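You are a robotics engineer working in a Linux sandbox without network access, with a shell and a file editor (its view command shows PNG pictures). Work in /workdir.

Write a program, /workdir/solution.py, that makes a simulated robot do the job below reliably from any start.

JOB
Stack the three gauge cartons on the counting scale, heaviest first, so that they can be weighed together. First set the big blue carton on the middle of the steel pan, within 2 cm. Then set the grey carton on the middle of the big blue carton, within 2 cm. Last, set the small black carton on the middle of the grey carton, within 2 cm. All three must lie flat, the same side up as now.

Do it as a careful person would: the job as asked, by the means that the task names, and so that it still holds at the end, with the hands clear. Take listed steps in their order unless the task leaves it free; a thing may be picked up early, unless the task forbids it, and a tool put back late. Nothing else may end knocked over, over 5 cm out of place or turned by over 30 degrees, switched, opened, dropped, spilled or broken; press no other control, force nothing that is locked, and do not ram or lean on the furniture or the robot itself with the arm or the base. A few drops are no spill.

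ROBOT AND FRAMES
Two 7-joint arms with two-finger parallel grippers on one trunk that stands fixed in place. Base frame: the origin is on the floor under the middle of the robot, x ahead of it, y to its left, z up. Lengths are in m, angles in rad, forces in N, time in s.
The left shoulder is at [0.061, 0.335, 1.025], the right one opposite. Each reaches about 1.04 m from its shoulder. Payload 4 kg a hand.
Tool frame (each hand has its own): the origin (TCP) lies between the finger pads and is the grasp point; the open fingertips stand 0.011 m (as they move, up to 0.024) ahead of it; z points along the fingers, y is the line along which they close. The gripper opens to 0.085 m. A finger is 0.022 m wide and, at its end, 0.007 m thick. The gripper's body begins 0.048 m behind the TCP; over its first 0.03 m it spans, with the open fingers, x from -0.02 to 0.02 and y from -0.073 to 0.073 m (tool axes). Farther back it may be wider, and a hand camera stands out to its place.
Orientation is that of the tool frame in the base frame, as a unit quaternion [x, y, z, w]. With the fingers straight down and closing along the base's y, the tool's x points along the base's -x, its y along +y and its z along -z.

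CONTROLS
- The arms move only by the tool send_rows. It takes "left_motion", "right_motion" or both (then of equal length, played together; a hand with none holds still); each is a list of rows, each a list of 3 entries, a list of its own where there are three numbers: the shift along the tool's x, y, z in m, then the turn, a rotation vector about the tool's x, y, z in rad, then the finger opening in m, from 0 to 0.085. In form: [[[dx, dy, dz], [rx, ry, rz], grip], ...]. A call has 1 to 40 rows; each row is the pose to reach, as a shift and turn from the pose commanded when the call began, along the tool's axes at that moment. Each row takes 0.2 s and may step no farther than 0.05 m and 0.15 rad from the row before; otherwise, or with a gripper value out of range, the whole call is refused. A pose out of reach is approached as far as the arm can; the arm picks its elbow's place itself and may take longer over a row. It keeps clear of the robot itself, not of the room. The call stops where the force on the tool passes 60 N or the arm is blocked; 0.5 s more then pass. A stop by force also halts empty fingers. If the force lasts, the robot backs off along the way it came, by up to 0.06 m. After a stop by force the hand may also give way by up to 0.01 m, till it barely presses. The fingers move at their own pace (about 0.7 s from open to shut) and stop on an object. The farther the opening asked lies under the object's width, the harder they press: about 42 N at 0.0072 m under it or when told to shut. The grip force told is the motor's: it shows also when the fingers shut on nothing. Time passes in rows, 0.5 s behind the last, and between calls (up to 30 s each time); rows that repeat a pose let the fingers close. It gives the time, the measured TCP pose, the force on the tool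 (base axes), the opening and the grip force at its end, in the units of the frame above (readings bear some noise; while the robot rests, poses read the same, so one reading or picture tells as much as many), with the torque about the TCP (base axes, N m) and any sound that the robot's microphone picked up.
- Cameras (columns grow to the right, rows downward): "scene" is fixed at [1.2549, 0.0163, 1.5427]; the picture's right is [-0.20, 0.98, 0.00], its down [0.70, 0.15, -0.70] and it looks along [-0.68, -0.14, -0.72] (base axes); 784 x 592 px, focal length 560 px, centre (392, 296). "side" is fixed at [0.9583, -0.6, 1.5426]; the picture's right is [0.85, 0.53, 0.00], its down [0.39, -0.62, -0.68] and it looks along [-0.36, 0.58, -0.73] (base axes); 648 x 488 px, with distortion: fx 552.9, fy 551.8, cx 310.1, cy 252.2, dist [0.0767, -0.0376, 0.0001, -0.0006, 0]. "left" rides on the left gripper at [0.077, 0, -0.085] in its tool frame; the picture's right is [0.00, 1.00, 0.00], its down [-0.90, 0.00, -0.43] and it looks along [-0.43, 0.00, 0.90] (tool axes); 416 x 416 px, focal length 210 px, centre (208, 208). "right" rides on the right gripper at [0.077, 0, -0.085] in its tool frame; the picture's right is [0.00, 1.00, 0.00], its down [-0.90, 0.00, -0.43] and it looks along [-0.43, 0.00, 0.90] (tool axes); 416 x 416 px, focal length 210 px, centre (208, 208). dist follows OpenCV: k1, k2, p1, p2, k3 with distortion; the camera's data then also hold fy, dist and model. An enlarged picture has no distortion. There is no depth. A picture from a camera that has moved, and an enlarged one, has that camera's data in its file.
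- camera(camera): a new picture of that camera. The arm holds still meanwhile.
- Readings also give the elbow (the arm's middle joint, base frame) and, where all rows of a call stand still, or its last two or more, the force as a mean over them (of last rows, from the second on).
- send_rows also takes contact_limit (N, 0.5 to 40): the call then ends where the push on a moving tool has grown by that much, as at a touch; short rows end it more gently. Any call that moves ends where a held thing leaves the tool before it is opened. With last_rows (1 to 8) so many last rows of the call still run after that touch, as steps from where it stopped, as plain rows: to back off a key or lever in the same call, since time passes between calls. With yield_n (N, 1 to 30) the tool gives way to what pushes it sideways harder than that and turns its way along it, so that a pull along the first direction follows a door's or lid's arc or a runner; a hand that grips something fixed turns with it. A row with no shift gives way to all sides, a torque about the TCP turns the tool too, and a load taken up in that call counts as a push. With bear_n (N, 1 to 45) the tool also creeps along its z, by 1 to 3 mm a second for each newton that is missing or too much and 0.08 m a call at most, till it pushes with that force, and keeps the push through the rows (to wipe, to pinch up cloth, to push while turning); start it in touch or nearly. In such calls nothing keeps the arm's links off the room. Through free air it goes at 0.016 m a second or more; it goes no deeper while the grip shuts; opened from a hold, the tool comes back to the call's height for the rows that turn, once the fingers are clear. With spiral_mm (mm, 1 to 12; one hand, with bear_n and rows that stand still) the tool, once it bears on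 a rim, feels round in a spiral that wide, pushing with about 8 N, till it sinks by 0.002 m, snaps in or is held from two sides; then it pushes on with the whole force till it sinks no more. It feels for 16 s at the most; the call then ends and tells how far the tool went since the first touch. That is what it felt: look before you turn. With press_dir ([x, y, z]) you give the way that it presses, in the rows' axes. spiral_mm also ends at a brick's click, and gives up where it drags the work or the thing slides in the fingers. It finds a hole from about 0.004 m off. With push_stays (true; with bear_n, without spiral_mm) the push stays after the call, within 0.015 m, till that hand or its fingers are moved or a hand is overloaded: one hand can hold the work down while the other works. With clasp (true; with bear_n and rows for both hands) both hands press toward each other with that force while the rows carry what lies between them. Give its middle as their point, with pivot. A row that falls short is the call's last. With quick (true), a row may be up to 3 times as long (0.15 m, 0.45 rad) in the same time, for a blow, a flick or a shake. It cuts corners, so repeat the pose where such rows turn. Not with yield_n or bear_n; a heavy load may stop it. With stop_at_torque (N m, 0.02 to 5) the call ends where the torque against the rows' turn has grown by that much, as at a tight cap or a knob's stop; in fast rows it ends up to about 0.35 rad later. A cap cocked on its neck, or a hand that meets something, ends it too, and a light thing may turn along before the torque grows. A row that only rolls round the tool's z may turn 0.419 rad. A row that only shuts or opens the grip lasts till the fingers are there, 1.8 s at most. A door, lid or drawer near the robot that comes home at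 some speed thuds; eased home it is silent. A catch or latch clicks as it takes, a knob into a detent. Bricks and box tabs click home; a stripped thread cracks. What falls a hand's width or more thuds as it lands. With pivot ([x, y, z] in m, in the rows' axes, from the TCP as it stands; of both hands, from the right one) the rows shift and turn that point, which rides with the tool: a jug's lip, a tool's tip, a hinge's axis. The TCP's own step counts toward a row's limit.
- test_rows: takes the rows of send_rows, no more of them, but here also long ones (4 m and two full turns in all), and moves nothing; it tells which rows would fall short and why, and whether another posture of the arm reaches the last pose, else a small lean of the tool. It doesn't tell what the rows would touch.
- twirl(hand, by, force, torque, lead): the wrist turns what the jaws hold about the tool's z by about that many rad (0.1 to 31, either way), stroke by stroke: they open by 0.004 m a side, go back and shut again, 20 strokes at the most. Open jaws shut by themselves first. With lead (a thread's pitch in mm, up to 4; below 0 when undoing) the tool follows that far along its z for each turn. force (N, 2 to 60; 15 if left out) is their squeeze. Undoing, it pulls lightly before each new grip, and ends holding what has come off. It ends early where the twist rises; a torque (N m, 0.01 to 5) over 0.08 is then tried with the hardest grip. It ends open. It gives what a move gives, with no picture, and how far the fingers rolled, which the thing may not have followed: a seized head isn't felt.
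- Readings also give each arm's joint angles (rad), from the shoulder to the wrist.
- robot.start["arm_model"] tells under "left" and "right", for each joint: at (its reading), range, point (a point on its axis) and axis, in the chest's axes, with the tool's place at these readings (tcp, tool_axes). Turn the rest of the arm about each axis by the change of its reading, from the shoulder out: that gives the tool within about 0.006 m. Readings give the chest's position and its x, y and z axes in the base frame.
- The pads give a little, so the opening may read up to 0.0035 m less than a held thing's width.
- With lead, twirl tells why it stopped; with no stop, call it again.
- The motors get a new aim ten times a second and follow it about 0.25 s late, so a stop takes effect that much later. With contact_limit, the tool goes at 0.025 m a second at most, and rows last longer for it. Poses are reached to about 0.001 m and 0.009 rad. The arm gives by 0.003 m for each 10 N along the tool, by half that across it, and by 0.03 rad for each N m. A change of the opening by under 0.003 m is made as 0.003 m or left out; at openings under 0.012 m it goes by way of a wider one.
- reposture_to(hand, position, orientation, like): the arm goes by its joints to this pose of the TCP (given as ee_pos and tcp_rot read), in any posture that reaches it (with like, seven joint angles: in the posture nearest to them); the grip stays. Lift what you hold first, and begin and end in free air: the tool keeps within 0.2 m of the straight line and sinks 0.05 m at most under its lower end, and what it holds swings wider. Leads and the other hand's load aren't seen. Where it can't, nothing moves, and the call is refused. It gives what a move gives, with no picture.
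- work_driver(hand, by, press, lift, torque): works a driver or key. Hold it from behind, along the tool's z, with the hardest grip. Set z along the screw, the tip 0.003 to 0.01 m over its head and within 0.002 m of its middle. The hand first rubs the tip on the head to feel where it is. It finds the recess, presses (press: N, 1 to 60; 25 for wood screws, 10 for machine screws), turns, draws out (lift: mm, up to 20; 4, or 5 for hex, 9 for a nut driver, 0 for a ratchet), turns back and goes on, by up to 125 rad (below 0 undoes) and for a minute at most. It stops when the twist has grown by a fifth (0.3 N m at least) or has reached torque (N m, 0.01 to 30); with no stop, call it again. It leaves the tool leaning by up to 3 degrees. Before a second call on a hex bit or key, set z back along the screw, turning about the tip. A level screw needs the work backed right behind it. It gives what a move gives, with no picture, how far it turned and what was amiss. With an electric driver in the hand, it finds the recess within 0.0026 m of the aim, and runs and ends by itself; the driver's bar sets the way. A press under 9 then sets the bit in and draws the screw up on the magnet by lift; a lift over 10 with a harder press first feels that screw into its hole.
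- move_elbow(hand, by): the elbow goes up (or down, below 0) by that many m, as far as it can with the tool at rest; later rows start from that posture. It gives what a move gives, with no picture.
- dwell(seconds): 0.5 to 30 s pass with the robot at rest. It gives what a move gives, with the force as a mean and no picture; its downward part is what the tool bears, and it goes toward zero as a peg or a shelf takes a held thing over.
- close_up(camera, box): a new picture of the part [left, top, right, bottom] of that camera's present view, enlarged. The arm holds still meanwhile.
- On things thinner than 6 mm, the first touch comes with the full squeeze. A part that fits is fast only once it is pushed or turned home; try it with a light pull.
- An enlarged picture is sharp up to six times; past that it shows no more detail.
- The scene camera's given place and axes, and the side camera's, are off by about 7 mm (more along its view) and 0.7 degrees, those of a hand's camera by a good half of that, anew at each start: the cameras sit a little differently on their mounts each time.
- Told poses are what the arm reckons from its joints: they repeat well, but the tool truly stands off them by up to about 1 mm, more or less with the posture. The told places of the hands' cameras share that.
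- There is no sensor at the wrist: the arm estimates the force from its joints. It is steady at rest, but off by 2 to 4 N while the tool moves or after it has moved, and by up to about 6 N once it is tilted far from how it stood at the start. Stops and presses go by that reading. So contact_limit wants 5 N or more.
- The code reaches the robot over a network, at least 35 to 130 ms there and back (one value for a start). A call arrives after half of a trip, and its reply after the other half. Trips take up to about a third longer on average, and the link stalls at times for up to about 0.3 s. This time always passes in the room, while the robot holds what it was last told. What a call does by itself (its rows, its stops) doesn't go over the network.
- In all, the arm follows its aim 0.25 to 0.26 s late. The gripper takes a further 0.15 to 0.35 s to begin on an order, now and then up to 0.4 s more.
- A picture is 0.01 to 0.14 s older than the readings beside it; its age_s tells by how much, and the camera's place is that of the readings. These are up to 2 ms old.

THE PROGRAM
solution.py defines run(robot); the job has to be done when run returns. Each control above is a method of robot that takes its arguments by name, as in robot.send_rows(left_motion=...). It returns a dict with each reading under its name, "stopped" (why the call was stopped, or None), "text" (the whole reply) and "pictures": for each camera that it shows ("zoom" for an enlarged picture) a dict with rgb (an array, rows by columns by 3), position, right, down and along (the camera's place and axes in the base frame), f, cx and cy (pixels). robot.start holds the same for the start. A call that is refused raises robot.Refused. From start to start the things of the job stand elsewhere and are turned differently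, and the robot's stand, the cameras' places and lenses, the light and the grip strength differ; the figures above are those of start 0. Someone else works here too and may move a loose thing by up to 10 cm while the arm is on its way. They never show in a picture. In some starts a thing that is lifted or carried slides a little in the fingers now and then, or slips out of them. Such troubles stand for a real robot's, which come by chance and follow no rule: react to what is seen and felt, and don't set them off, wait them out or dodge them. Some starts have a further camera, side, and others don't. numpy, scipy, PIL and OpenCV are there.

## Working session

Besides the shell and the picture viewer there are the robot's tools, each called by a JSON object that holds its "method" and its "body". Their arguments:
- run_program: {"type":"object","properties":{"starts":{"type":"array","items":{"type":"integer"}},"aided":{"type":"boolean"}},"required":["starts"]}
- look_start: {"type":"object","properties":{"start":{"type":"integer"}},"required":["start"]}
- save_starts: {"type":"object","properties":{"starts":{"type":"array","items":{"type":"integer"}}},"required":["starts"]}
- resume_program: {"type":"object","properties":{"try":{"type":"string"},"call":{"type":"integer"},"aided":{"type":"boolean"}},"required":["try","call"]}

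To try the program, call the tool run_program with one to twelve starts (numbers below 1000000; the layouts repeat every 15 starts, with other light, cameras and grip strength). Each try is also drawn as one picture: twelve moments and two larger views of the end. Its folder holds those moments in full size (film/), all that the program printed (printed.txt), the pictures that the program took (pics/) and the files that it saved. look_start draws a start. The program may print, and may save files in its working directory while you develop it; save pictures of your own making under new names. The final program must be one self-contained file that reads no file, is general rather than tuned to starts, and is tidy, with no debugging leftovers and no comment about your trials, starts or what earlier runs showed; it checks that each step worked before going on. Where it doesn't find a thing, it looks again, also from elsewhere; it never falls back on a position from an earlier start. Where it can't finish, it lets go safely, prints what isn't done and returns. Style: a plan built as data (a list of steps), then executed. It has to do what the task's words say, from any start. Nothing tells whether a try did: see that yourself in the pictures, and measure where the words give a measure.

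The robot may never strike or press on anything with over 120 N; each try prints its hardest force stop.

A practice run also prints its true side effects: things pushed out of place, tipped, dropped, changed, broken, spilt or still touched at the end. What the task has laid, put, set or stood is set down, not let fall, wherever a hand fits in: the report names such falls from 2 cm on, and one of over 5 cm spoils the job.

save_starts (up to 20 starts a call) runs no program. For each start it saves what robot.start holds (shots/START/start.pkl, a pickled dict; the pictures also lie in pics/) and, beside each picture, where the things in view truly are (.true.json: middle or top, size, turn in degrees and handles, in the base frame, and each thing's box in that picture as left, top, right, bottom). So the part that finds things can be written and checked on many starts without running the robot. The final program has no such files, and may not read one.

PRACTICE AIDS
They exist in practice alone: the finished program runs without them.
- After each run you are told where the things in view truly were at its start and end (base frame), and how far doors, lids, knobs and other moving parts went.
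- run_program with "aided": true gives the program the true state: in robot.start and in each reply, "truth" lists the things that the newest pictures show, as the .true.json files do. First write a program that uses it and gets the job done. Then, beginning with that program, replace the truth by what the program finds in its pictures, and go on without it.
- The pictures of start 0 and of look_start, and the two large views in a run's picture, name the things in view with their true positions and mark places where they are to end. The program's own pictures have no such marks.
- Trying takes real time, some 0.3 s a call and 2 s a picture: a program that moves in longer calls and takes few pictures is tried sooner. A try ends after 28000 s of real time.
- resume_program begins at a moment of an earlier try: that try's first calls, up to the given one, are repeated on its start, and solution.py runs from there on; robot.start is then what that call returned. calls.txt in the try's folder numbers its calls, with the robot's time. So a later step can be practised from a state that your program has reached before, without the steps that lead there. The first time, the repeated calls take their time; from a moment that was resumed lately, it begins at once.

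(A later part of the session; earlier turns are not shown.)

```bash
cd /workdir && cat src/e_plan.py src/f_job.py
```

```text
# ------------------------------------------------------------------------------ planning

HOVER = 0.025       # height from which a carton is set down
FLOAT = 0.004       # height at which a carton is drawn out from under something
DRAG_OPENING = 0.02


@dataclass
class Grasp:
    arm: Arm
    local: np.ndarray       # the tool's pose in the carton's frame
    opening: float          # with which the fingers go down beside it
    goal: np.ndarray        # where the carton goes
    way_out: np.ndarray     # the sideways shift before it is lifted
    worth: float


def hand_skin(pose, opening):
    return apply(pose, box_skin(hand_shape(round(opening, 4)).boxes))


@lru_cache(maxsize=None)
def holds(shape):
    """Ways to hold a carton across its width: tool poses in its frame, and their merits."""
    hand = hand_shape(shape.width)
    x0, x1, _, _, z0, z1 = hand.boxes[0]
    grid = np.meshgrid(np.linspace(x0, x1, 12), [0], np.linspace(z0, z1, 20))
    pad = np.stack(grid, -1).reshape(-1, 3)
    rest = box_skin(hand.boxes)
    rest = rest[rest[:, 2] < z0 - 0.001]
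    depths = [depth for depth in (0.009, 0.012, 0.015, 0.02, 0.025) if depth < shape.height - 0.0025]
    poses, merits = [], []
    for heading, tilt, depth in itertools.product(
            (np.pi / 2, -np.pi / 2), np.radians(np.arange(-16, 69, 4)), depths):
        tool = tool_pose((0, 0, 0), heading, tilt)
        tool = raised(tool, -depth - apply(tool, pad)[:, 2].min())
        touching = apply(tool, pad)[apply(tool, pad)[:, 2] < 0]
        for offset in (0, -0.012, 0.012, -0.022, 0.022):
            pose = shifted(tool, (0, offset - touching[:, 1].mean(), 0))
            body = apply(pose, rest)
            if (box_distance(body, shape.boxes).min() > 0.0019
                    and body[:, 2].min() > 0.007 - shape.height):
                poses.append(pose)
                merits.append(depth / 0.025 - 0.25 * abs(tilt - 0.7) - 35 * abs(offset))
    return np.array(poses), np.array(merits)


def turning_cost(start, end):
    """Wide turns strain the wrist, and a half turn might go either way round."""
    turn = abs(wrap(yaw_of(end) - yaw_of(start)))
    return 0.4 * max(turn - np.pi / 2, 0) + (turn > 3.0)


def plan_grasp(scene, carton, goals, arms, failed):
    """The best grasp that takes a carton to one of the (pose, cost) goals, or None.

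    arms pairs each arm with a cost. Tool poses like those in failed are avoided.
    """
    goals = [(pose, cost + turning_cost(carton.pose, pose)) for pose, cost in goals]
    if not goals:
        return None
    locals_, merits = holds(carton.shape)
    tools = carton.pose @ locals_
    for pose in failed:
        alike = np.einsum("nij,ij->n", tools[:, :3, :3], pose[:3, :3]) > 2.98
        merits = merits - alike * (np.linalg.norm(tools[:, :3, 3] - pose[:3, 3], axis=1) < 0.03)
    targets, costs = (np.array(column) for column in zip(*goals))
    ends, mass, options = targets[:, None] @ locals_, carton.shape.mass, []
    for arm, cost in arms:
        slack = np.minimum(np.minimum(*(arm.slack(tools, lift, mass) for lift in (0, 0.1))),
                           np.minimum(*(arm.slack(ends, lift, mass) for lift in (0, HOVER))))
        worth = merits - cost - costs[:, None] + 33 * np.minimum(slack, 0.018)
        worth[slack <= 0] = -np.inf
        for hold, goal in enumerate(worth.argmax(0)):
            if slack[goal, hold] > 0:
                options += [(worth[goal, hold], gap, arm, hold, goal)
                            for gap in (0.0075, 0.005, 0.003)]
    best, best_worth = None, -np.inf
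    for worth, gap, arm, hold, goal in sorted(options, key=lambda o: -o[0] - 200 * o[1]):
        if worth + 200 * gap <= best_worth:
            break
        opening, room = carton.shape.width + 2 * gap, gap
        for pose in [raised(tools[hold], lift) for lift in (0, 0.02, 0.04)] + [ends[goal, hold]]:
            room = min(room, scene.clearance(hand_skin(pose, opening), carton.name))
            if room < 0.002 or worth + 200 * room <= best_worth:
                break
        else:
            best, best_worth = (arm, locals_[hold], opening, targets[goal]), worth + 200 * room
    way_out = plan_way_out(scene, carton, best[1]) if best else None
    return None if way_out is None else Grasp(*best, way_out, best_worth)


def plan_way_out(scene, carton, hold):
    """The sideways shift, mostly none, after which a held carton can be lifted straight up."""
    points = np.concatenate([carton.skin, hand_skin(carton.pose @ hold, carton.shape.width)])
    points = points + (0, 0, FLOAT)
    now = scene.clearance(points, carton.name)

    def room(shift):
        way = [shift * part for part in (0.3, 0.6, 1)]
        way += [shift + (0, 0, lift) for lift in np.arange(0.01, 0.1, 0.01)]
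        return min(scene.clearance(points + step, carton.name) for step in way)

    shifts = [np.zeros(3)] + [apply(level((0, 0, 0), yaw_of(carton.pose) + turn), (length, 0, 0))
                              for length in (0.012, 0.025, 0.04, 0.06) for turn in turns(45)]
    return next((shift for shift in shifts if room(shift) > min(now, 0.006) - 0.0005), None)


def opening_shifts(scene, carton, arm):
    """Free shifts of a carton along the bench that give the hand more room at it, best first."""
    locals_, merits = holds(carton.shape)
    tools = [carton.pose @ level((0, 0, 0), turn) @ locals_[merits.argmax()] for turn in (0, np.pi)]
    hand = hand_skin(max(tools, key=arm.slack), min(carton.shape.width + 0.015, OPEN))
    skin, bench, found = carton.skin + (0, 0, FLOAT), scene.bench, []

    def measures(shift):
        return (min(scene.clearance(hand + shift, carton.name), 0.012),
                min(scene.clearance(skin + shift, carton.name), 0.004),
                min(bench.at(bench.to_edge, [carton.middle + shift])[0], 0.03))

    first_room, first_gap, first_footing = measures(np.zeros(3))
    for turn in turns(7.5):
        for length in np.arange(0.01, 0.19, 0.01):
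            shift = apply(level((0, 0, 0), yaw_of(carton.pose) + turn), (length, 0, 0))
            room, gap, footing = measures(shift)
            if gap < first_gap - 0.0015 or footing < first_footing - 0.005:
                break
            if room > first_room + 0.003 and length > 0.015:
                found.append((room + gap + footing - 0.03 * length, shift))
    return [shift for _, shift in sorted(found, key=lambda choice: -choice[0])]


def plan_drag(scene, carton, arms):
    """How to draw a hemmed-in carton into the open with the fingertips on its top.

    Returns the first of the arms that can, the tool pose that touches it and the shift, or None.
    """
    tip = (-0.011, 0, finger_advance(DRAG_OPENING) + 0.011)
    for arm in arms:
        for shift, tilt, heading in itertools.product(opening_shifts(scene, carton, arm)[:30:3],
                                                      np.radians((10, 25, 40, 55)), turns(30)):
            tool = tool_pose((0, 0, 0), yaw_of(carton.pose) + heading, tilt)
            tool = shifted(tool, carton.middle - apply(tool, tip))
            poses = [raised(tool, 0.04), tool] + line(tool, shifted(tool, shift), 0.02, 0.1)
            hands = (hand_skin(pose, DRAG_OPENING) for pose in poses)
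            if arm.slack(np.array(poses)).min() > 0.02 and all(
                    scene.clearance(hand, carton.name) > 0.004 for hand in hands):
                return arm, tool, shift
    return None


def stack_goals(shape, support):
    """Poses on the middle of a support, the more costly the less they are in line with it."""
    return [(level(support.middle + (0, 0, shape.height), yaw_of(support.pose) + turn),
             0.5 * abs(wrap(2 * turn))) for turn in turns(5)]


def spare_goals(scene, carton):
    """Poses on bare bench in front of the scale that suit both arms, the roomier the cheaper."""
    goals, bench = [], scene.bench
    for x, y in itertools.product(np.arange(-0.3, 0.31, 0.025), np.arange(-0.45, -0.24, 0.02)):
        place = apply(scene.scale.pose, (x, y, carton.shape.height - SCALE.height))
        pose = level(place, np.arctan2(-place[0], place[1]))
        skin = carton.at(pose).skin
        if bench.at(bench.to_edge, skin).min() > 0.008:
            room = scene.clearance(skin, carton.name)
            if room > 0.015:
                cost = 30 * (0.045 - min(room, 0.045)) + abs(place[1])
                goals += [(pose @ level((0, 0, 0), turn), cost) for turn in (0, np.pi)]
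    cheapest = min((cost for _, cost in goals), default=0)
    return [(pose, cost - cheapest) for pose, cost in goals]

# ----------------------------------------------------------------------------------- job

TOLERANCE = 0.011       # from the middle; leaves room for the cameras' error within the 2 cm
SQUEEZE = 0.006         # how far under a carton's width the fingers are asked to close
GOOD_GRASP = 1.7        # worth under which a carton is first brought into the open
CHANGE_OF_ARM = 0.25    # what a grasp must be worth more for the other arm to take over
HIGH_VIEWS = ((-0.12, -35, 40, 0.42), (-0.12, 35, 40, 0.42))
LOW_VIEWS = ((-0.2, 30, 25, 0.3), (-0.12, 35, 45, 0.3), (-0.15, 0, 60, 0.3), (-0.12, -40, 45, 0.3),
             (-0.2, -30, 25, 0.3), (-0.15, 0, 25, 0.3), (-0.16, 0, 40, 0.24))


class Job:
    """The robot's skills, and what it knows while it uses them."""

    def __init__(self, robot):
        self.robot, self.readings = robot, dict(robot.start)
        self.arms = [Arm(robot, side, self.readings) for side in ("left", "right")]
        self.fixed = {name: Camera(0.006, 0.009) for name in ("scene", "side")
                      if name in robot.start["pictures"]}
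        self.arm = None         # the one at work; the other is parked
        self.scene = None
        self.held = None        # the carton in the hand, with its pose in the tool frame
        self.gripped = None     # that pose as it was before the carton could slide
        self.last_sight = None  # the carton just before it was gripped, and the picture of it
        self.failed = []        # tool poses of grasps that did not work
        self.eased = set()      # cartons that have been brought into the open

    # Moving

    def rest_place(self, arm):
        return arm.shoulder + (0.24, 0.115 * np.sign(arm.shoulder[1]), 0.125)

    def park(self, arm):
        place = self.rest_place(arm)
        if arm is self.arm:
            self.rise()
            arm.reposture(tool_pose(place, 0, 0.1))
            self.arm = None
        if np.linalg.norm(arm.pose[:3, 3] - place) > 0.02:
            arm.follow([no_lower_than(arm.pose, place[2]),
                        shifted(arm.pose, place - arm.pose[:3, 3])])

    def arms_in_turn(self):
        return sorted(self.arms, key=lambda arm: arm is not self.arm)

    def nearer_arm(self, scale_pose):
        front = apply(scale_pose, (0, -0.5, 0))
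        return min(self.arms, key=lambda arm: np.linalg.norm(arm.shoulder - front))

    def use(self, arm):
        if self.arm not in (None, arm):
            self.park(self.arm)
        self.arm = arm
        if self.scene and arm.camera.bench is None:
            views = self.circle(self.scene.scale.pose, HIGH_VIEWS + LOW_VIEWS)
            calibrate(arm.camera, views)
            self.scene.bench.learn_tones(views, self.scene.things())

    def high_over(self, pose):
        """A pose in reach, near the given one and high enough to change posture at."""
        floor = self.scene.scale.middle[2] + 0.27 if self.scene else self.arm.shoulder[2] + 0.1
        pose = no_lower_than(pose, floor)
        heading = self.arm.heading_to(pose[:3, 3])
        outward = np.array([np.cos(heading), np.sin(heading), 0])
        near = np.array([shifted(pose, shift * outward)
                         for shift in sorted(np.arange(-0.3, 0.21, 0.02), key=abs)])
        return near[np.minimum(self.arm.slack(near), 0.03).argmax()]

    def rise(self):
        self.arm.follow([raised(self.arm.pose, 0.04), self.high_over(raised(self.arm.pose, 0.04))])

    def route(self, goal):
        """Waypoints to a pose: up, across with room to spare, and down."""
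        start = self.arm.pose
        if not self.scene:
            return [goal]
        points = hand_skin(np.eye(4), max(self.arm.opening, self.arm.width))
        if self.held:
            points = np.concatenate([points, self.held.skin])
        for floor in np.arange(min(start[2, 3], goal[2, 3]), self.scene.bench.height + 0.6, 0.015):
            ends = [no_lower_than(start, floor), no_lower_than(goal, floor)]
            clouds = (apply(pose, points) for pose in ends[:1] + line(*ends, 0.02, 0.1))
            if all(cloud[:, 2].min() > self.scene.bench.height + 0.035
                   and self.scene.clearance(cloud) > 0.018 for cloud in clouds):
                return ends + [goal]
        raise Setback("there is no clear way for the hand")

    def change_posture(self, goal):
        """Go by the joints to a pose high over a goal, if need be by way of the rest place."""
        arm, pose = self.arm, self.high_over(goal)
        self.rise()
        if arm.reposture(pose):
            return True
        arm.reposture(tool_pose(self.rest_place(arm), 0, 0.1))
        return arm.reposture(pose) or arm.reposture(pose, easy=False)

    def has_way_to(self, goal):
        return self.arm.can_follow(self.route(goal))

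    def travel(self, goal, fresh_posture=False):
        """Go to a pose; the arm changes its posture for that only with an empty hand."""
        if fresh_posture or not self.has_way_to(goal):
            if self.held or not (self.change_posture(goal) or self.has_way_to(goal)):
                raise Setback(f"the {self.arm.side} arm has no way there")
        self.arm.move(self.route(goal))

    def feel_down(self, pose, pace):
        """Go down toward a pose; returns whether something stopped the hand or held it up."""
        arm = self.arm
        for _ in range(4):
            height = arm.pose[2, 3]
            if not arm.follow([pose], pace, contact_limit=6):
                return arm.height_over(pose) > 0.005
            if height - arm.pose[2, 3] < 0.0015 or arm.height_over(pose) < 0.002:
                break
        return True

    # Looking

    def overview(self):
        parts = [part for arm in self.arms for part in arm.parts] + self.load()
        return [View(camera, self.robot.camera(camera=name)["pictures"][name], parts)
                for name, camera in self.fixed.items()]

    def load(self):
        return [self.held.at(self.arm.pose @ self.held.pose)] if self.held else []

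    def circle(self, scale_pose, plan):
        """Hand pictures of the scale, each planned as (place along it, turn, tilt, distance)."""
        radial, views = self.arm.heading_to(scale_pose[:3, 3]), []
        heading = radial + np.clip(wrap(yaw_of(scale_pose) + np.pi / 2 - radial), -0.4, 0.4)
        for y, turn, tilt, distance in plan:
            pose = self.arm.viewpoint(apply(scale_pose, (0, y, 0)), heading + np.radians(turn),
< truncated lines 307-357 >
...   scene.bench.update(views, scene.things())
        self.scene = scene
        return True

    def fixed_views(self):
        views = self.overview()
        for view in views:
            if view.camera.bench is None:
                self.scene.align(view)
                self.scene.bench.learn_tones([view], self.scene.things())
        return [view for view in views if view.camera.bench is not None]

    def look_at(self, pose, distance=0.24):
        """A hand picture of a carton's place, taken along its length from the arm's side."""
        for arm in self.arms_in_turn():
            radial = arm.heading_to(pose[:3, 3])
            heading = radial + wrap(2 * (yaw_of(pose) + np.pi / 2 - radial)) / 2
            tool = arm.viewpoint(pose[:3, 3], heading, 0.7, distance)
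            if tool is not None:
                self.use(arm)
                self.travel(tool)
                return arm.look()
        return None

    def places_to_look(self, name):
        scene = self.scene
        if name in scene.cartons:
            yield scene.cartons.pop(name).pose
        self.rise()
        yield from scene.guesses(name, self.fixed_views())[:3]
        for x, y in ((0, -0.3), (0, 0), (0.22, -0.3), (-0.2, -0.3), (-0.2, 0), (0.24, 0)):
            view = self.look_at(scene.scale.pose @ frame((x, y, -0.04)), 0.4)
            yield from scene.guesses(name, [view] if view else [])[:1]

    def find(self, name):
        """Measure a carton from close by, and with it whatever lies round it."""
        scene = self.scene
        for place in self.places_to_look(name):
            view = self.look_at(place)
            carton = view and (scene.measure(name, view, place)
                               or scene.seek(name, view, place[:3, 3], 0.14))
            if carton and apart(carton.pose, place) > 0.03:
                view = self.look_at(carton.pose) or view
                carton = scene.measure(name, view, carton.pose)
            if carton:
                scene.cartons[name] = carton
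                for other in CARTONS:
                    if other in scene.cartons and other != name:
                        scene.track(other, view)
                scene.bench.update([view], scene.things())
                return carton
        raise Setback(f"the {name} carton was not found")

    # Handling

    def take(self, carton, goals):
        """Take a carton up and return the goal that suits the grasp.

        Where there is no good grasp, the carton is only brought into the open: returns None.
        """
        scene, name = self.scene, carton.name
        arms = [(arm, 0 if arm is self.arm else CHANGE_OF_ARM) for arm in self.arms]
        direct = plan_grasp(scene, carton, goals, arms, self.failed)
        if not direct or (direct.worth < GOOD_GRASP and name not in self.eased):
            self.eased.add(name)
            aside = plan_grasp(scene, carton, spare_goals(scene, carton), arms, self.failed)
            is_good = aside and aside.worth > GOOD_GRASP
            drag = not is_good and plan_drag(scene, carton, self.arms_in_turn()[:1 if direct else 2])
            if drag:
                self.drag(carton, *drag)
                return None
            if is_good or (aside and not direct):
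                self.pick(carton, aside)
                self.put_down(aside.goal)
                return None
        if not direct:
            raise Setback(f"the fingers have no room at the {name} carton")
        self.pick(carton, direct)
        return direct.goal

    def approach(self, carton, grasp):
        """Bring the open hand over a carton, in a posture that will also do for the way on."""
        self.use(grasp.arm)
        arm, tool, end = self.arm, carton.pose @ grasp.local, grasp.goal @ grasp.local
        arm.opening = grasp.opening
        self.failed.append(tool)
        way_on = [tool, no_lower_than(tool, end[2, 3] + HOVER), raised(end, HOVER), end]
        for fresh_posture in (False, True):
            self.travel(shifted(tool, carton.pose[:3, 2] * 0.045), fresh_posture)
            if (fresh_posture or not arm.is_wound_up()) and arm.can_follow(way_on):
                self.failed.pop()
                return
        raise Setback(f"the arm cannot carry the {carton.name} carton with this grasp")

    def pick(self, carton, grasp):
        self.approach(carton, grasp)
        arm, name = self.arm, carton.name
        carton = self.still_there(carton)
        tool = carton.pose @ grasp.local
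        arm.move([shifted(tool, carton.pose[:3, 2] * 0.04)])
        self.feel_down(tool, 0.005)
        if arm.height_over(tool) > 0.003:
            self.failed.append(tool)
            raise Setback(f"the fingers met something beside the {name} carton")
        carton = self.still_there(carton)
        arm.grip(carton.shape.width - SQUEEZE)
        if not arm.holds(carton.shape.width):
            self.failed.append(tool)
            raise Setback(f"the fingers did not get hold of the {name} carton")
        self.gripped = inverse(arm.pose) @ carton.pose
        self.held = self.scene.cartons.pop(name).at(self.gripped)
        out = shifted(raised(arm.pose, FLOAT), grasp.way_out)
        arm.move([raised(arm.pose, FLOAT), out, raised(out, 0.03)], 0.01)
        arm.move([no_lower_than(arm.pose, (grasp.goal @ grasp.local)[2, 3] + HOVER)], 0.02)

    def still_there(self, carton):
        view = self.arm.look()
        seen = self.scene.measure(carton.name, view, carton.pose, 0.25)
        if not seen or apart(seen.pose, carton.pose) > 0.006:
            raise Setback(f"the {carton.name} carton is no longer where it was")
        self.scene.cartons[carton.name], self.last_sight = seen, (seen, view)
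        return seen

    def check_hold(self):
        """Look how the held carton sits in the fingers; returns the picture."""
        arm = self.arm
        if not arm.holds(self.held.shape.width):
            raise Setback(f"the {self.held.name} carton has slipped out")
        view = arm.look()
        pose = locate_held(*self.last_sight, view, self.gripped, arm.pose)
        if pose is not None:
            self.held = self.held.at(inverse(arm.pose) @ pose)
        view.blockers += self.load()
        return view

    def tool_for(self, goal):
        """The tool pose that puts the held carton at a goal, as level as the arm's reach allows."""
        tool = goal @ inverse(self.held.pose)
        swung = np.array([goal @ frame(turn=(swing, 0, 0)) @ inverse(goal) @ tool
                          for swing in sorted(turns(2, 30), key=abs)])
        return swung[np.minimum(self.arm.slack(swung, HOVER, self.held.shape.mass), 0.001).argmax()]

    def put_down(self, goal):
        arm, name = self.arm, self.held.name
        for _ in range(2):
            self.travel(raised(self.tool_for(goal), HOVER))
            self.check_hold()
            if arm.is_at(raised(self.tool_for(goal), HOVER), 0.004):
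                break
        tool = self.tool_for(goal)
        arm.move([raised(tool, HOVER - 0.005)], 0.005)
        if not self.feel_down(raised(tool, -0.012), 0.0015) or arm.height_over(tool) > 0.017:
            raise Setback(f"the {name} carton did not meet its support at the right height")
        self.release()

    def release(self):
        arm, (carton,) = self.arm, self.load()
        arm.grip(carton.shape.width + 0.012)
        self.scene.cartons[carton.name] = carton.at(level(carton.middle, yaw_of(carton.pose)))
        self.held = None
        arm.follow([shifted(arm.pose, (0, 0, 0.045) - 0.03 * arm.pose[:3, 2] * (1, 1, 0))], 0.015)
        arm.opening = OPEN

    def set_aside(self, name):
        carton = self.find(name)
        goal = self.take(carton, spare_goals(self.scene, carton))
        if self.held:
            self.put_down(goal)

    def drag(self, carton, arm, tool, shift):
        self.use(arm)
        arm.opening = DRAG_OPENING
        self.travel(raised(tool, 0.04))
        seen = self.scene.seek(carton.name, arm.look(), carton.middle, 0.12)
        if seen and apart(seen.pose, carton.pose) > 0.012:
            raise Setback(f"the {carton.name} carton is no longer where it was")
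        arm.move([raised(tool, 0.01)], 0.01)
        if not self.feel_down(raised(tool, -0.008), 0.0015) or arm.height_over(tool) > 0.006:
            raise Setback(f"the fingertips missed the {carton.name} carton")
        arm.follow([shifted(arm.pose, shift)], 0.005, bear_n=8, press_dir=list(-arm.pose[2, :3]))
        self.scene.cartons[carton.name] = carton.at(shifted(carton.pose, shift))
        arm.follow([raised(arm.pose, 0.05)], 0.015)
        arm.opening = OPEN

    def refuges(self):
        """Places on the bench for the held carton that suit the present grasp, the best first."""
        arm, held, hold = self.arm, self.held, inverse(self.held.pose)
        goals = sorted(spare_goals(self.scene, held), key=lambda goal: goal[1])
        return [pose for pose, _ in goals if arm.slack(pose @ hold, 0, held.shape.mass) > 0.02
                and self.scene.clearance(hand_skin(pose @ hold, OPEN)) > 0.003]

    def unload(self):
        """Set the held carton down on a free place or, failing that, on what is under it."""
        for goal in self.refuges()[:30:10]:
            try:
                return self.put_down(goal)
            except Setback as trouble:
                print(f"set the {self.held.name} carton back on the bench: {trouble}")
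                if not self.arm.holds(self.held.shape.width):
                    return None
        (carton,) = self.load()
        self.feel_down(raised(self.arm.pose, self.scene.bench.height - carton.middle[2]), 0.004)
        return self.release()

    def recover(self):
        """After a setback: set down what is still held, and get the hand up into free air."""
        arm = self.arm
        if self.held and arm.holds(self.held.shape.width):
            self.unload()
        if self.held:
            (carton,), self.held = self.load(), None
            place = (*carton.middle[:2], self.scene.bench.height + carton.shape.height)
            self.scene.cartons[carton.name] = carton.at(level(place, yaw_of(carton.pose)))
        if arm:
            if arm.read("grasp_force") > 3:
                arm.grip(arm.width + 0.008)
            arm.follow([raised(arm.pose, 0.05)], 0.015)
            arm.opening = OPEN

    # The steps of the plan, and their checks

    def thing(self, name):
        return self.scene and (self.scene.scale if name == "scale" else self.scene.cartons.get(name))

    def lies_on(self, name, support, within=TOLERANCE):
        upper, lower = self.thing(name), self.thing(support)
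        return bool(upper and lower and apart(upper.pose, lower.pose) < within
                    and abs(upper.middle[2] - upper.shape.height - lower.middle[2]) < 0.008
                    and lean_of(upper.pose) < 0.1)

    def cover_of(self, thing, without):
        """The name of the highest carton that lies over the middle of a thing, if any."""
        over = [carton for carton in self.scene.cartons.values()
                if carton.name != without and carton.middle[2] > thing.middle[2] + 0.01
                and carton.distance(np.append(thing.middle[:2], carton.middle[2])) < 0.045]
        return max(over, key=lambda carton: carton.middle[2]).name if over else None

    def stack(self, name, support):
        """Work toward a carton lying on the middle of its support."""
        self.use(self.arm or self.nearer_arm(self.scene.scale.pose))
        known = self.thing(name)
        cover = known and self.cover_of(known, name)
        if cover and self.lies_on(cover, name, 0.07):
            return self.set_aside(cover)
        carton = self.find(name)
        if self.lies_on(name, support) or not self.thing(support):
            return None
        cover = self.cover_of(self.thing(support), name)
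        if cover:
            return self.set_aside(cover)
        base = self.thing(support)
        goal = self.take(carton, stack_goals(carton.shape, base))
        if self.held:
            if support != "scale":
                self.check_support(base, goal)
            self.put_down(goal)
            self.find(name)
        return None

    def check_support(self, base, goal):
        """On the way to a goal, look whether its support still lies there."""
        scene, end = self.scene, raised(self.tool_for(goal), HOVER + 0.015)
        back = (self.arm.pose[:3, 3] - end[:3, 3]) * (1, 1, 0)
        lookout = shifted(end, back * min(0.17 / (np.linalg.norm(back) + 1e-6), 1))
        if self.has_way_to(lookout):
            self.arm.move(self.route(lookout))
        view = self.check_hold()
        if scene.shown_share(base, view) < 0.6:
            view = max(self.fixed_views(), key=lambda v: scene.shown_share(base, v), default=view)
        scene.track(base.name, view)
        now = scene.cartons.get(base.name)
        if not now or apart(now.pose, base.pose) > 0.008:
            raise Setback(f"the {base.name} carton has been moved")

    def is_surveyed(self):
        return self.scene is not None

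    def withdraw(self):
        for arm in self.arms_in_turn():
            self.park(arm)

    def is_withdrawn(self):
        scene = self.scene
        return bool(scene) and all(
            scene.clearance(arm.hand.skin) > 0.09 and apart(arm.pose, scene.scale.pose) > 0.25
            for arm in self.arms)


# ---------------------------------------------------------------------------------- plan

@dataclass(frozen=True)
class Step:
    what: str
    do: object
    is_done: object
    arguments: tuple = ()
    tries: int = 3


PLAN = [
    Step("find the scale and the cartons", Job.survey, Job.is_surveyed),
    Step("set the blue carton on the pan", Job.stack, Job.lies_on, ("blue", "scale"), 10),
    Step("set the grey carton on the blue one", Job.stack, Job.lies_on, ("grey", "blue"), 10),
    Step("set the black carton on the grey one", Job.stack, Job.lies_on, ("black", "grey"), 10),
    Step("take the hands clear", Job.withdraw, Job.is_withdrawn),
]


def open_steps(job):
    return [step for step in PLAN if not step.is_done(job, *step.arguments)]


def attempt(what, action, *arguments):
    """Whether an action ran through. No fault may end the program with a carton in the hand."""
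    try:
        action(*arguments)
    except Exception as trouble:
        print(f"{what}: {trouble}")
        return False
    return True


def run(robot):
    """Always work on the first step that does not hold, so that what comes undone is redone."""
    job, tries = Job(robot), dict.fromkeys(PLAN, 0)
    while steps := open_steps(job):
        step = steps[0]
        if tries[step] == step.tries:
            attempt("give up", job.withdraw)
            break
        tries[step] += 1
        if not attempt(step.what, step.do, job, *step.arguments):
            attempt("recover", job.recover)
    for step in open_steps(job):
        print(f"not done: {step.what}")
```

```bash
cd /workdir && sed -n 125,190p src/f_job.py; cat x_dbg.py; cat x_inj.py; cat ed.py; ls runs | tail -30
```

```text
    def load(self):
        return [self.held.at(self.arm.pose @ self.held.pose)] if self.held else []

    def circle(self, scale_pose, plan):
        """Hand pictures of the scale, each planned as (place along it, turn, tilt, distance)."""
        radial, views = self.arm.heading_to(scale_pose[:3, 3]), []
        heading = radial + np.clip(wrap(yaw_of(scale_pose) + np.pi / 2 - radial), -0.4, 0.4)
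        for y, turn, tilt, distance in plan:
            pose = self.arm.viewpoint(apply(scale_pose, (0, y, 0)), heading + np.radians(turn),
                                      np.radians(tilt), distance)
            if pose is not None:
                self.travel(pose, fresh_posture=(y, turn, tilt, distance) == HIGH_VIEWS[0])
                views.append(self.arm.look())
        return views

    def wide_views(self):
        """Pictures to find the scale in: from the fixed cameras, then from each hand in turn."""
        yield from self.overview()
        for arm, heading in itertools.product(self.arms, turns(45, 45)):
            self.use(arm)
            place = arm.shoulder + (0.5 * np.cos(heading), 0.5 * np.sin(heading), 0.2)
            arm.reposture(tool_pose(place, heading, 0.9))
            yield arm.look()

    def survey(self):
        """Find the scale, calibrate the cameras on it, and map the cartons and the bench."""
        self.withdraw()
        middle = np.mean([arm.shoulder for arm in self.arms], axis=0)
        for view in self.wide_views():
            likeness, pose = locate_scale([view], middle + (0.6, 0, 0), 0.8, 0.007,
                                          middle[2] + np.arange(-0.28, 0.03, 0.04))
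            if likeness > 0.45 and self.inspect(pose):
                return
        raise Setback("the scale was not found")

    def inspect(self, pose):
        """Measure the scale at a guessed pose with the nearer hand; False if it is not there."""
        self.use(self.nearer_arm(pose))
        views = self.circle(pose, HIGH_VIEWS)
        if not views:
            return False
        likeness, pose = locate_scale(views, pose[:3, 3], 0.18, 0.005,
                                      pose[2, 3] + np.arange(-0.12, 0.13, 0.02))
        if likeness < 0.45:
            return False
        views += self.circle(pose, LOW_VIEWS)
        calibrate(self.arm.camera, views)
        scale = Thing("scale", SCALE, pose)
        doubt = (0.01, 0.01, 0.01, 0.0003, 0.0003, 0.03)
        if fit(scale, doubt, views, (0.014, 0.008, 0.004, 0.003)) < 0.6:
            return False
        scene = Scene(scale)
        scene.bench.learn_tones(views, [scale])
        for name in CARTONS:
            for view in views[:2]:
                for guess in scene.guesses(name, [view])[:1]:
                    carton = name not in scene.cartons and scene.seek(name, view, guess[:3, 3], 0.05)
                    if carton:
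                        scene.cartons[name] = carton
        scene.bench.update(views, scene.things())
        self.scene = scene
        return True

    def fixed_views(self):
        views = self.overview()


# ---- development wrapper
import pickle, time, traceback
_run=run
def run(robot):
    LOG=[]; out=open('dbg.txt','w'); TR={}; np.set_printoptions(precision=1,suppress=True,linewidth=200); J=[]
    def say(*a): print(*a,file=out,flush=True)
    def upd(r):
        for t in r.get('truth') or []:
            if t['name']=='gauge carton': h=min(t['size']); TR['blue' if h>.04 else 'grey' if h>.026 else 'black']=t
    def terr(c):
        t=TR.get(c.name)
        if not t: return ''
        mid=apply(c.pose,(0,-.004 if c.name=='blue' else 0,-c.shape.height/2)); return f" err{(mid-t['centre'])@c.pose[:3,:3]*1000} tilt {t.get('tilt')}/{np.degrees(lean_of(c.pose)):.0f}"
    class R:
        Refused=robot.Refused; start=robot.start
        def __getattr__(s,n):
            def f(**k):
                r=getattr(robot,n)(**k); upd(r); job=J[0]
                if n=='camera':
                    LOG.append(dict(camera=k['camera'],pic=r['pictures'][k['camera']],truth=r.get('truth'),reading={a:b for a,b in job.readings.items() if a not in('pictures','truth','arm_model')})); say(f'    pic#{len(LOG)-1}',k['camera'])
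                elif n=='test_rows':
                    if 'every row' not in r['text']: say('    TEST',r['text'])
                else:
                    h=k.get('hand') or ('left' if 'left_motion' in k else 'right')
                    if r['stopped'] or n!='send_rows' or len(k)>1 or r[h+'_grasp_force']>3:
                        say('   ',n[:4],h[0],f"t{r['t']:.0f}",np.array(r[h+'_ee_pos'])*1000,'w',r[h+'_width'],'g',r[h+'_grasp_force'],'f',r[h+'_force'],(r['stopped'] or '')[:90],*[(a,b) for a,b in r.items() if 'sound' in a or 'heard' in a])
                return r
            return f
    def spy(cls,n,show):
        o=getattr(cls,n)
        def f(self,*a,**k):
            try: r=o(self,*a,**k)
            except Setback as e: say(f'  !{n}: {e}'); raise
            s=show(self,a,r)
            if s is not None: say(' ',n,s)
            return r
        setattr(cls,n,f); return cls,n,o
    def pre(cls,n,show):
        o=getattr(cls,n)
        def f(self,*a,**k): say(n.upper(),show(self,a),f'cpu{time.process_time()-c0:.0f}'); return o(self,*a,**k)
        setattr(cls,n,f); return cls,n,o
    c0=time.process_time()
    m=lambda s,a,r:f"{getattr(a[0],'name',a[0])} "+(f"{r.middle*1000} yaw{np.degrees(yaw_of(r.pose)):.0f}{terr(r)}" if r else 'NONE')
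    undo=[spy(Job,'__init__',lambda s,a,r:J.append(s)),spy(Scene,'measure',m),spy(Job,'check_hold',lambda s,a,r:f"{s.held.name}{terr(s.load()[0])} slide{np.r_[step_between(s.gripped,s.held.pose)[0]*1000,np.degrees(step_between(s.gripped,s.held.pose)[1])]}"),
      spy(Job,'inspect',lambda s,a,r:f'{r} {s.scene and s.scene.scale.middle*1000} {s.arm.camera.error*1000}'),spy(Job,'feel_down',lambda s,a,r:f'{r} {s.arm.height_over(a[0])*1000:.1f}'),
      pre(Job,'pick',lambda s,a:f"{a[0].name} {a[1].arm.side} tilt{np.degrees(np.arctan2(a[1].local[1,2],-a[1].local[2,2])):.0f} {a[1].local[:3,3]*1000} w{a[1].worth:.2f} open{a[1].opening:.3f} out{a[1].way_out*1000} goal{a[1].goal[:3,3]*1000}"),
      pre(Job,'find',lambda s,a:a[0]),pre(Job,'drag',lambda s,a:f'{a[0].name} {a[1].side} {a[3]*1000}'),pre(Job,'put_down',lambda s,a:a[0][:3,3]*1000),pre(Job,'recover',lambda s,a:''),pre(Job,'unload',lambda s,a:''),spy(Arm,'reposture',lambda s,a,r:f"{r} {s.read('joint angles')}"),spy(Arm,'move',lambda s,a,r:None),spy(Job,'pick',lambda s,a,r:None),spy(Job,'put_down',lambda s,a,r:None),pre(Job,'park',lambda s,a:a[0].side)]
    upd(robot.start)
    try: _run(R())
    finally:
        for cls,n,o in undo[::-1]: setattr(cls,n,o)
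        say('END cpu',time.process_time()-c0); pickle.dump(LOG,open('log.pkl','wb'))
        if J and J[0].scene: pickle.dump(J[0].scene.bench.strangeness.astype(np.float16),open('bench.pkl','wb'))


# ---- fault injection (development only)
_run2=run
def run(robot):
    done=set(); saved={n:getattr(Job,n) for n in('put_down','check_support','wide_views','inspect','fixed_views','stack')}
    def once(k):
        if k in done: return False
        done.add(k); print('INJECT',k); return True
    def put_down(s,goal):
        on=goal[2,3]>s.scene.scale.middle[2]
        if on and s.held.name=='blue' and once('blue off'): goal=goal@frame((.02,-.015,0))
        if on and s.held.name=='black' and once('black off'): goal=goal@frame((.004,.016,0))
        return saved['put_down'](s,goal)
    def check_support(s,b,g):
        saved['check_support'](s,b,g)
        if once('support'): raise Setback('injected')
    def wide_views(s):
        for i,v in enumerate(saved['wide_views'](s)):
            if i>=len(s.fixed): yield v
    def inspect(s,p):
        r=saved['inspect'](s,p)
        if r: s.scene.cartons.pop('black',None); s.scene.cartons.pop('blue',None)
        return r
    def fixed_views(s): return [] if 'blue off' not in done else saved['fixed_views'](s)
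    def stack(s,name,sup):
        if name=='black' and once('blue seems off'):
            c=s.scene.cartons['blue']; s.scene.cartons['blue']=c.at(c.pose@frame((0,.016,0))); return
        return saved['stack'](s,name,sup)
    for n in saved: setattr(Job,n,locals()[n])
    keep=list(PLAN); PLAN[:]=[Step(p.what,stack if p.do is saved['stack'] else p.do,p.is_done,p.arguments,p.tries) for p in PLAN]
    try: _run2(robot)
    finally:
        PLAN[:]=keep
        for n,o in saved.items(): setattr(Job,n,o)
def sub(path,a,b):
    path='/workdir/src/'+path; s=open(path).read(); assert s.count(a)==1,(path,s.count(a),a); open(path,'w').write(s.replace(a,b))
def between(path,a,b,new):
    path='/workdir/src/'+path; s=open(path).read(); assert s.count(a)==1,(path,s.count(a),a); i=s.index(a); j=s.index(b,i+1) if b else len(s); open(path,'w').write(s[:i]+new+s[j:])
018_start221
019_start212
019_start219
020_start212
021_start212
022_start212
023_start212
024_start219
025_start219
026_start106
026_start116
026_start13
026_start142
026_start210
026_start212
026_start217
026_start220
027_start237
027_start238
027_start239
027_start240
027_start241
027_start242
027_start243
027_start244
027_start245
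027_start246
027_start247
027_start248
028_start246
```

```bash
cd /workdir && ls runs/027_start246 runs/027_start246/pics | head -120; cat runs/027_start246/printed.txt; sed -n 90,135p runs/027_start246/calls.txt
```

```text
runs/027_start246:
calls.txt
film
film.png
pics
printed.txt
solution.py

runs/027_start246/pics:
000_left.json
000_left.png
000_right.json
000_right.png
000_scene.json
000_scene.png
000_side.json
000_side.png
004_scene.json
004_scene.png
005_side.json
005_side.png
011_right.json
011_right.png
014_right.json
014_right.png
018_right.json
018_right.png
021_right.json
021_right.png
025_right.json
025_right.png
028_right.json
028_right.png
031_right.json
031_right.png
035_right.json
035_right.png
038_right.json
038_right.png
042_right.json
042_right.png
050_left.json
050_left.png
053_left.json
053_left.png
057_left.json
057_left.png
060_left.json
060_left.png
063_left.json
063_left.png
067_left.json
067_left.png
070_left.json
070_left.png
073_left.json
073_left.png
077_left.json
077_left.png
086_left.json
086_left.png
089_left.json
089_left.png
096_left.json
096_left.png
100_left.json
100_left.png
109_left.json
109_left.png
113_left.json
113_left.png
120_right.json
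120_right.png
124_right.json
124_right.png
134_right.json
134_right.png
136_scene.json
136_scene.png
137_side.json
137_side.png
141_right.json
141_right.png
144_right.json
144_right.png
147_right.json
147_right.png
151_right.json
151_right.png
155_right.json
155_right.png
159_right.json
159_right.png
164_right.json
164_right.png
168_right.json
168_right.png
172_right.json
172_right.png
176_right.json
176_right.png
181_right.json
181_right.png
185_right.json
185_right.png
189_right.json
189_right.png
193_right.json
193_right.png
198_right.json
198_right.png
202_right.json
202_right.png
206_right.json
206_right.png
210_right.json
210_right.png
215_right.json
215_right.png
219_right.json
set the grey carton on the blue one: the right arm did not arrive (stopped in row 5 (right hand): the held thing left the tool; the commanded pose is now the measured one)
set the grey carton on the blue one: the grey carton is no longer where it was
set the grey carton on the blue one: the grey carton is no longer where it was
set the grey carton on the blue one: the grey carton is no longer where it was
set the grey carton on the blue one: the grey carton is no longer where it was
set the grey carton on the blue one: the grey carton is no longer where it was
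set the grey carton on the blue one: the grey carton is no longer where it was
set the grey carton on the blue one: the grey carton is no longer where it was
set the grey carton on the blue one: the grey carton is no longer where it was
set the grey carton on the blue one: the grey carton is no longer where it was
not done: set the grey carton on the blue one
not done: set the black carton on the grey one
90 156.7 s test_rows
91 158.3 s send_rows
92 158.3 s camera
93 159.0 s test_rows
94 162.0 s send_rows
95 162.1 s camera
96 165.4 s send_rows
97 171.8 s reposture_to
98 171.9 s test_rows
99 177.1 s send_rows
100 177.2 s test_rows
101 177.3 s camera
102 178.5 s send_rows
103 181.0 s send_rows
104 181.1 s camera
105 183.1 s send_rows
106 185.3 s send_rows
107 187.4 s send_rows
108 187.5 s test_rows
109 189.2 s send_rows
110 190.5 s send_rows
111 190.6 s test_rows
112 193.4 s send_rows
113 193.5 s camera
114 196.9 s send_rows
115 197.0 s camera
116 197.1 s camera
117 203.9 s test_rows
118 208.8 s send_rows
119 208.9 s camera
120 210.4 s test_rows
121 212.6 s send_rows
122 212.7 s camera
123 214.2 s test_rows
124 218.2 s send_rows
125 218.3 s camera
126 219.8 s test_rows
127 222.5 s send_rows
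128 222.6 s camera
129 223.4 s test_rows
130 225.8 s send_rows
131 225.9 s test_rows
132 226.0 s camera
133 227.5 s send_rows
134 227.6 s test_rows
135 229.7 s send_rows
```

```bash
cd /workdir && ls runs | tr '\n' ' '; echo; cat runs/018_start212/printed.txt; ls runs/019_start212; grep -v "pic#" runs/019_start212/dbg.txt | cut -c1-220 | head -90
```

```text
002_start2 003_start2 004_start0 004_start2 004_start6 004_start8 005_start1 005_start11 005_start13 005_start3 005_start5 005_start9 006_start0 007_start1 007_start11 007_start14 007_start2 007_start3 007_start5 007_start7 007_start9 008_start7 009_start7 010_start10 010_start13 010_start14 010_start4 010_start5 010_start6 010_start7 010_start9 011_start15 011_start16 011_start17 011_start18 011_start19 011_start20 011_start21 011_start22 011_start23 011_start24 011_start26 011_start27 012_start105 012_start106 012_start107 012_start108 012_start109 012_start110 012_start111 012_start112 012_start113 012_start114 012_start115 012_start116 013_start106 013_start107 013_start108 013_start111 013_start116 014_start106 014_start116 014_start117 014_start118 014_start119 014_start121 014_start122 014_start136 014_start140 014_start142 014_start151 014_start157 015_start106 015_start107 015_start110 015_start111 015_start116 015_start119 015_start13 015_start136 015_start151 015_start22 016_start0 016_start1 016_start7 016_start9 017_start0 017_start1 017_start106 017_start14 017_start142 017_start22 017_start4 017_start5 017_start7 017_start9 018_start210 018_start211 018_start212 018_start213 018_start214 018_start215 018_start216 018_start217 018_start218 018_start219 018_start220 018_start221 019_start212 019_start219 020_start212 021_start212 022_start212 023_start212 024_start219 025_start219 026_start106 026_start116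 026_start13 026_start142 026_start210 026_start212 026_start217 026_start220 027_start237 027_start238 027_start239 027_start240 027_start241 027_start242 027_start243 027_start244 027_start245 027_start246 027_start247 027_start248 028_start246 
set the blue carton on the pan: the right arm did not arrive (stopped in row 5 (right hand): the held thing left the tool; the commanded pose is now the measured one)
set the blue carton on the pan: the right arm did not arrive (stopped in row 7 (right hand): the held thing left the tool; the commanded pose is now the measured one)
set the black carton on the grey one: the right arm did not arrive (stopped in row 8 (right hand): the held thing left the tool; the commanded pose is now the measured one)
bench.pkl
calls.txt
dbg.txt
film
film.png
log.pkl
pics
printed.txt
solution.py
PARK left cpu0
PARK right cpu0
    repo r t23 [ 546.5  -13.9 1146.2] w 0.0853 g 0.1 f [0.9, 1.1, 0.4] 
  reposture True [-0.   0.5 -1.2  1.5  1.1  1.2 -1.2]
  measure grey [ 531.9 -154.4  833.1] yaw-46 err[-0.5  0.3 -0.9] tilt 0/0
  measure black [ 730.2 -238.9  817.1] yaw-46 err[-0.7 -0.5 -0.9] tilt 0/0
  inspect True [779.2  97.7 887.1] [-6.6  2.1 -5.3  1.6 -1.   1.1]
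FIND blue cpu25
  measure blue [453.  -96.3 844.1] yaw-46 err[ 2.3  0.7 -0.4] tilt 0/0
  measure grey [ 532.4 -156.3  833.2] yaw-46 err[ 1.2 -0.6 -0.8] tilt 0/0
PICK blue right tilt32 [ 0.  -2.8 -0.3] w2.66 open0.085 out[0. 0. 0.] goal[779.2  97.7 932.1] cpu32
  measure blue [452.5 -96.  844.1] yaw-46 err[ 1.7  0.6 -0.4] tilt 0/0
    send r t82 [449.9 -97.1 843.4] w 0.0853 g 0.0 f [0.1, 0.7, 0.6] 
  feel_down False -0.4
  measure blue [452.1 -95.4 844.1] yaw-47 err[ 0.9  0.7 -0.4] tilt 0/0
    send r t84 [450.1 -97.1 844. ] w 0.0697 g 15.1 f [1.0, 0.6, 0.6] 
    send r t86 [450.  -97.1 878.2] w 0.0697 g 14.9 f [-0.1, 1.3, -4.6] 
    send r t88 [449.6 -97.4 956.4] w 0.0697 g 15.2 f [0.0, 0.6, -3.3] 
PUT_DOWN [779.2  97.7 932.1] cpu33
    send r t92 [778.4  95.3 957.3] w 0.0694 g 15.3 f [-0.3, 0.2, -3.8] 
  check_hold blue err[ 0.5  0.7 -0.5] tilt 1/1 slide[ 0.7  0.2 -4.4 -0.1  0.8 -0.6]
    send r t94 [776.   96.5 961.5] w 0.0697 g 14.5 f [-0.4, 0.3, -3.9] 
  check_hold blue err[ 0.4  0.5 -1.5] tilt 1/0 slide[ 0.7  0.2 -4.6 -0.1  0.9 -0.7]
    send r t95 [776.   97.1 957. ] w 0.0697 g 15.0 f [0.2, 0.8, -4.1] 
    send r t100 [776.8  95.8 935.6] w 0.0697 g 15.3 f [0.3, 0.6, -1.4] stopped in row 19 (right hand): the force on the tool changed by as much as was asked; the
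    send r t102 [776.7  95.6 935.2] w 0.0697 g 15.7 f [-0.5, 0.1, -0.3] stopped in row 7 (right hand): the force on the tool changed by as much as was asked; the 
  feel_down True 10.5
FIND blue cpu34
  measure blue [779.3  96.5 932.1] yaw-43 err[ 1.4  0.8 -0.4] tilt 0/0
FIND grey cpu34
  measure grey [ 532.9 -156.2  833.1] yaw-46 err[ 1.5 -0.2 -0.9] tilt 0/0
  measure black [ 730.4 -240.6  817.1] yaw-46 err[ 0.7 -1.5 -0.9] tilt 0/0
PICK grey right tilt40 [ 0.  -4.7 -1.8] w3.09 open0.065 out[0. 0. 0.] goal[779.3  96.5 966.1] cpu35
    repo r t124 [ 529.7 -159.6 1157.2] w 0.0653 g 0.1 f [-0.5, 1.4, 0.9] 
  reposture True [-1.   0.7 -1.9  1.7  0.7  1.  -0.1]
  measure grey [ 532.  -156.1  833.1] yaw-46 err[ 0.8 -0.8 -0.9] tilt 0/0
    send r t131 [ 528.3 -159.3  831.5] w 0.0653 g 0.1 f [0.4, 1.4, -0.2] 
  feel_down False 0.1
  measure grey [ 532.1 -156.   833.1] yaw-46 err[ 0.7 -0.6 -0.9] tilt 0/0
    send r t132 [ 528.7 -159.1  832.3] w 0.05 g 15.5 f [0.5, 1.9, -0.1] 
    send r t134 [ 528.6 -159.4  865.9] w 0.05 g 15.3 f [0.8, 2.0, -2.9] 
    send r t136 [ 528.5 -160.   989.4] w 0.05 g 14.8 f [0.5, 1.2, -2.1] 
    send r t139 [ 657.8  -28.2 1005.6] w 0.0496 g 15.4 f [1.2, 0.3, -2.0] 
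  check_hold grey err[ 0.6 -0.6 -1.4] tilt 4/3 slide[-0.1 -0.7 -5.9  2.9  0.2 -0.7]
  measure blue [778.8  95.6 932.1] yaw-44 err[ 1.6 -0.3 -0.4] tilt 0/0
PUT_DOWN [779.3  96.5 966.1] cpu36
    send r t142 [776.4  94.3 997.2] w 0.0496 g 15.2 f [1.2, 2.2, -3.0] 
  check_hold grey err[ 0.5 -0.4 -1.4] tilt 1/1 slide[ 0.6 -0.9 -6.2  2.5  0.6 -0.6]
    send r t144 [776.6  93.4 992.1] w 0.0496 g 14.8 f [0.8, 2.5, -2.9] 
    send r t148 [777.1  94.5 970.3] w 0.0496 g 15.0 f [0.7, 0.6, 0.6] stopped in row 18 (right hand): the force on the tool changed by as much as was asked; the
    send r t150 [776.6  94.4 970. ] w 0.0496 g 15.2 f [0.9, 1.5, 1.8] stopped in row 6 (right hand): the force on the tool changed by as much as was asked; the 
  feel_down True 10.3
FIND grey cpu37
  measure grey [779.3  96.  966.2] yaw-43 err[ 0.9 -0.5  0.2] tilt 0/0
FIND black cpu37
  measure black [ 731.1 -240.1  817.2] yaw-45 err[ 0.8 -0.7 -0.8] tilt 0/0
PICK black right tilt40 [ 0.  -6.7 11.4] w2.32 open0.064 out[0. 0. 0.] goal[779.3  96.  984.2] cpu38
  measure black [ 730.8 -239.5  817.1] yaw-44 err[ 0.2 -0.5 -0.9] tilt 0/0
    send r t166 [ 725.4 -244.9  828.2] w 0.0643 g 0.1 f [0.5, 1.2, 0.6] 
  feel_down False -0.3
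  measure black [ 730.6 -239.8  817.1] yaw-45 err[ 0.3 -0.9 -0.9] tilt 0/0
    send r t168 [ 725.6 -243.9  828.7] w 0.049 g 15.1 f [0.8, 1.6, 0.5] 
    send r t170 [ 725.7 -244.1  863.2] w 0.049 g 14.9 f [-0.1, 2.3, -1.1] 
    send r t172 [ 726.1 -244.1 1020.1] w 0.049 g 15.3 f [-1.3, 2.1, -0.8] 
    send r t175 [ 749.5  -76.5 1035.4] w 0.049 g 14.8 f [0.2, 2.0, -0.9] 
  check_hold black err[ 1.   0.1 -1.5] tilt 0/0 slide[-0.   0.9 -0.3 -0.4  0.1 -0. ]
  measure grey [780.4  94.9 966.1] yaw-42 err[ 2.4 -0.6  0.1] tilt 0/0
PUT_DOWN [779.3  96.  984.2] cpu39
    send r t179 [ 773.3   90.5 1021.8] w 0.049 g 15.3 f [0.3, 1.5, -0.8] 
  check_hold black err[ 0.6  0.2 -0.7] tilt 0/1 slide[-0.2  0.9  0.1  0.6 -0.1 -0. ]
    send r t181 [ 774.7   90.6 1016.2] w 0.049 g 14.9 f [-0.5, 1.9, -0.6] 
    send r t185 [774.4  91.  994.6] w 0.049 g 15.6 f [0.8, 2.6, 2.5] stopped in row 20 (right hand): the force on the tool changed by as much as was asked; the
    send r t187 [774.5  90.7 994.3] w 0.049 g 15.6 f [0.9, 2.6, 3.4] stopped in row 8 (right hand): the force on the tool changed by as much as was asked; the 
  feel_down True 10.5
FIND black cpu40
  measure black [778.9  95.1 984.1] yaw-42 err[-0.1  0.   0.1] tilt 0/0
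PARK right cpu40
    repo r t200 [ 305.2 -442.3 1149.9] w 0.0853 g 0.1 f [0.0, 0.1, 0.8] 
  reposture True [-0.5 -0.2 -0.   1.7 -0.   1.5  0.5]
PARK left cpu40
END cpu 40.116423664
```

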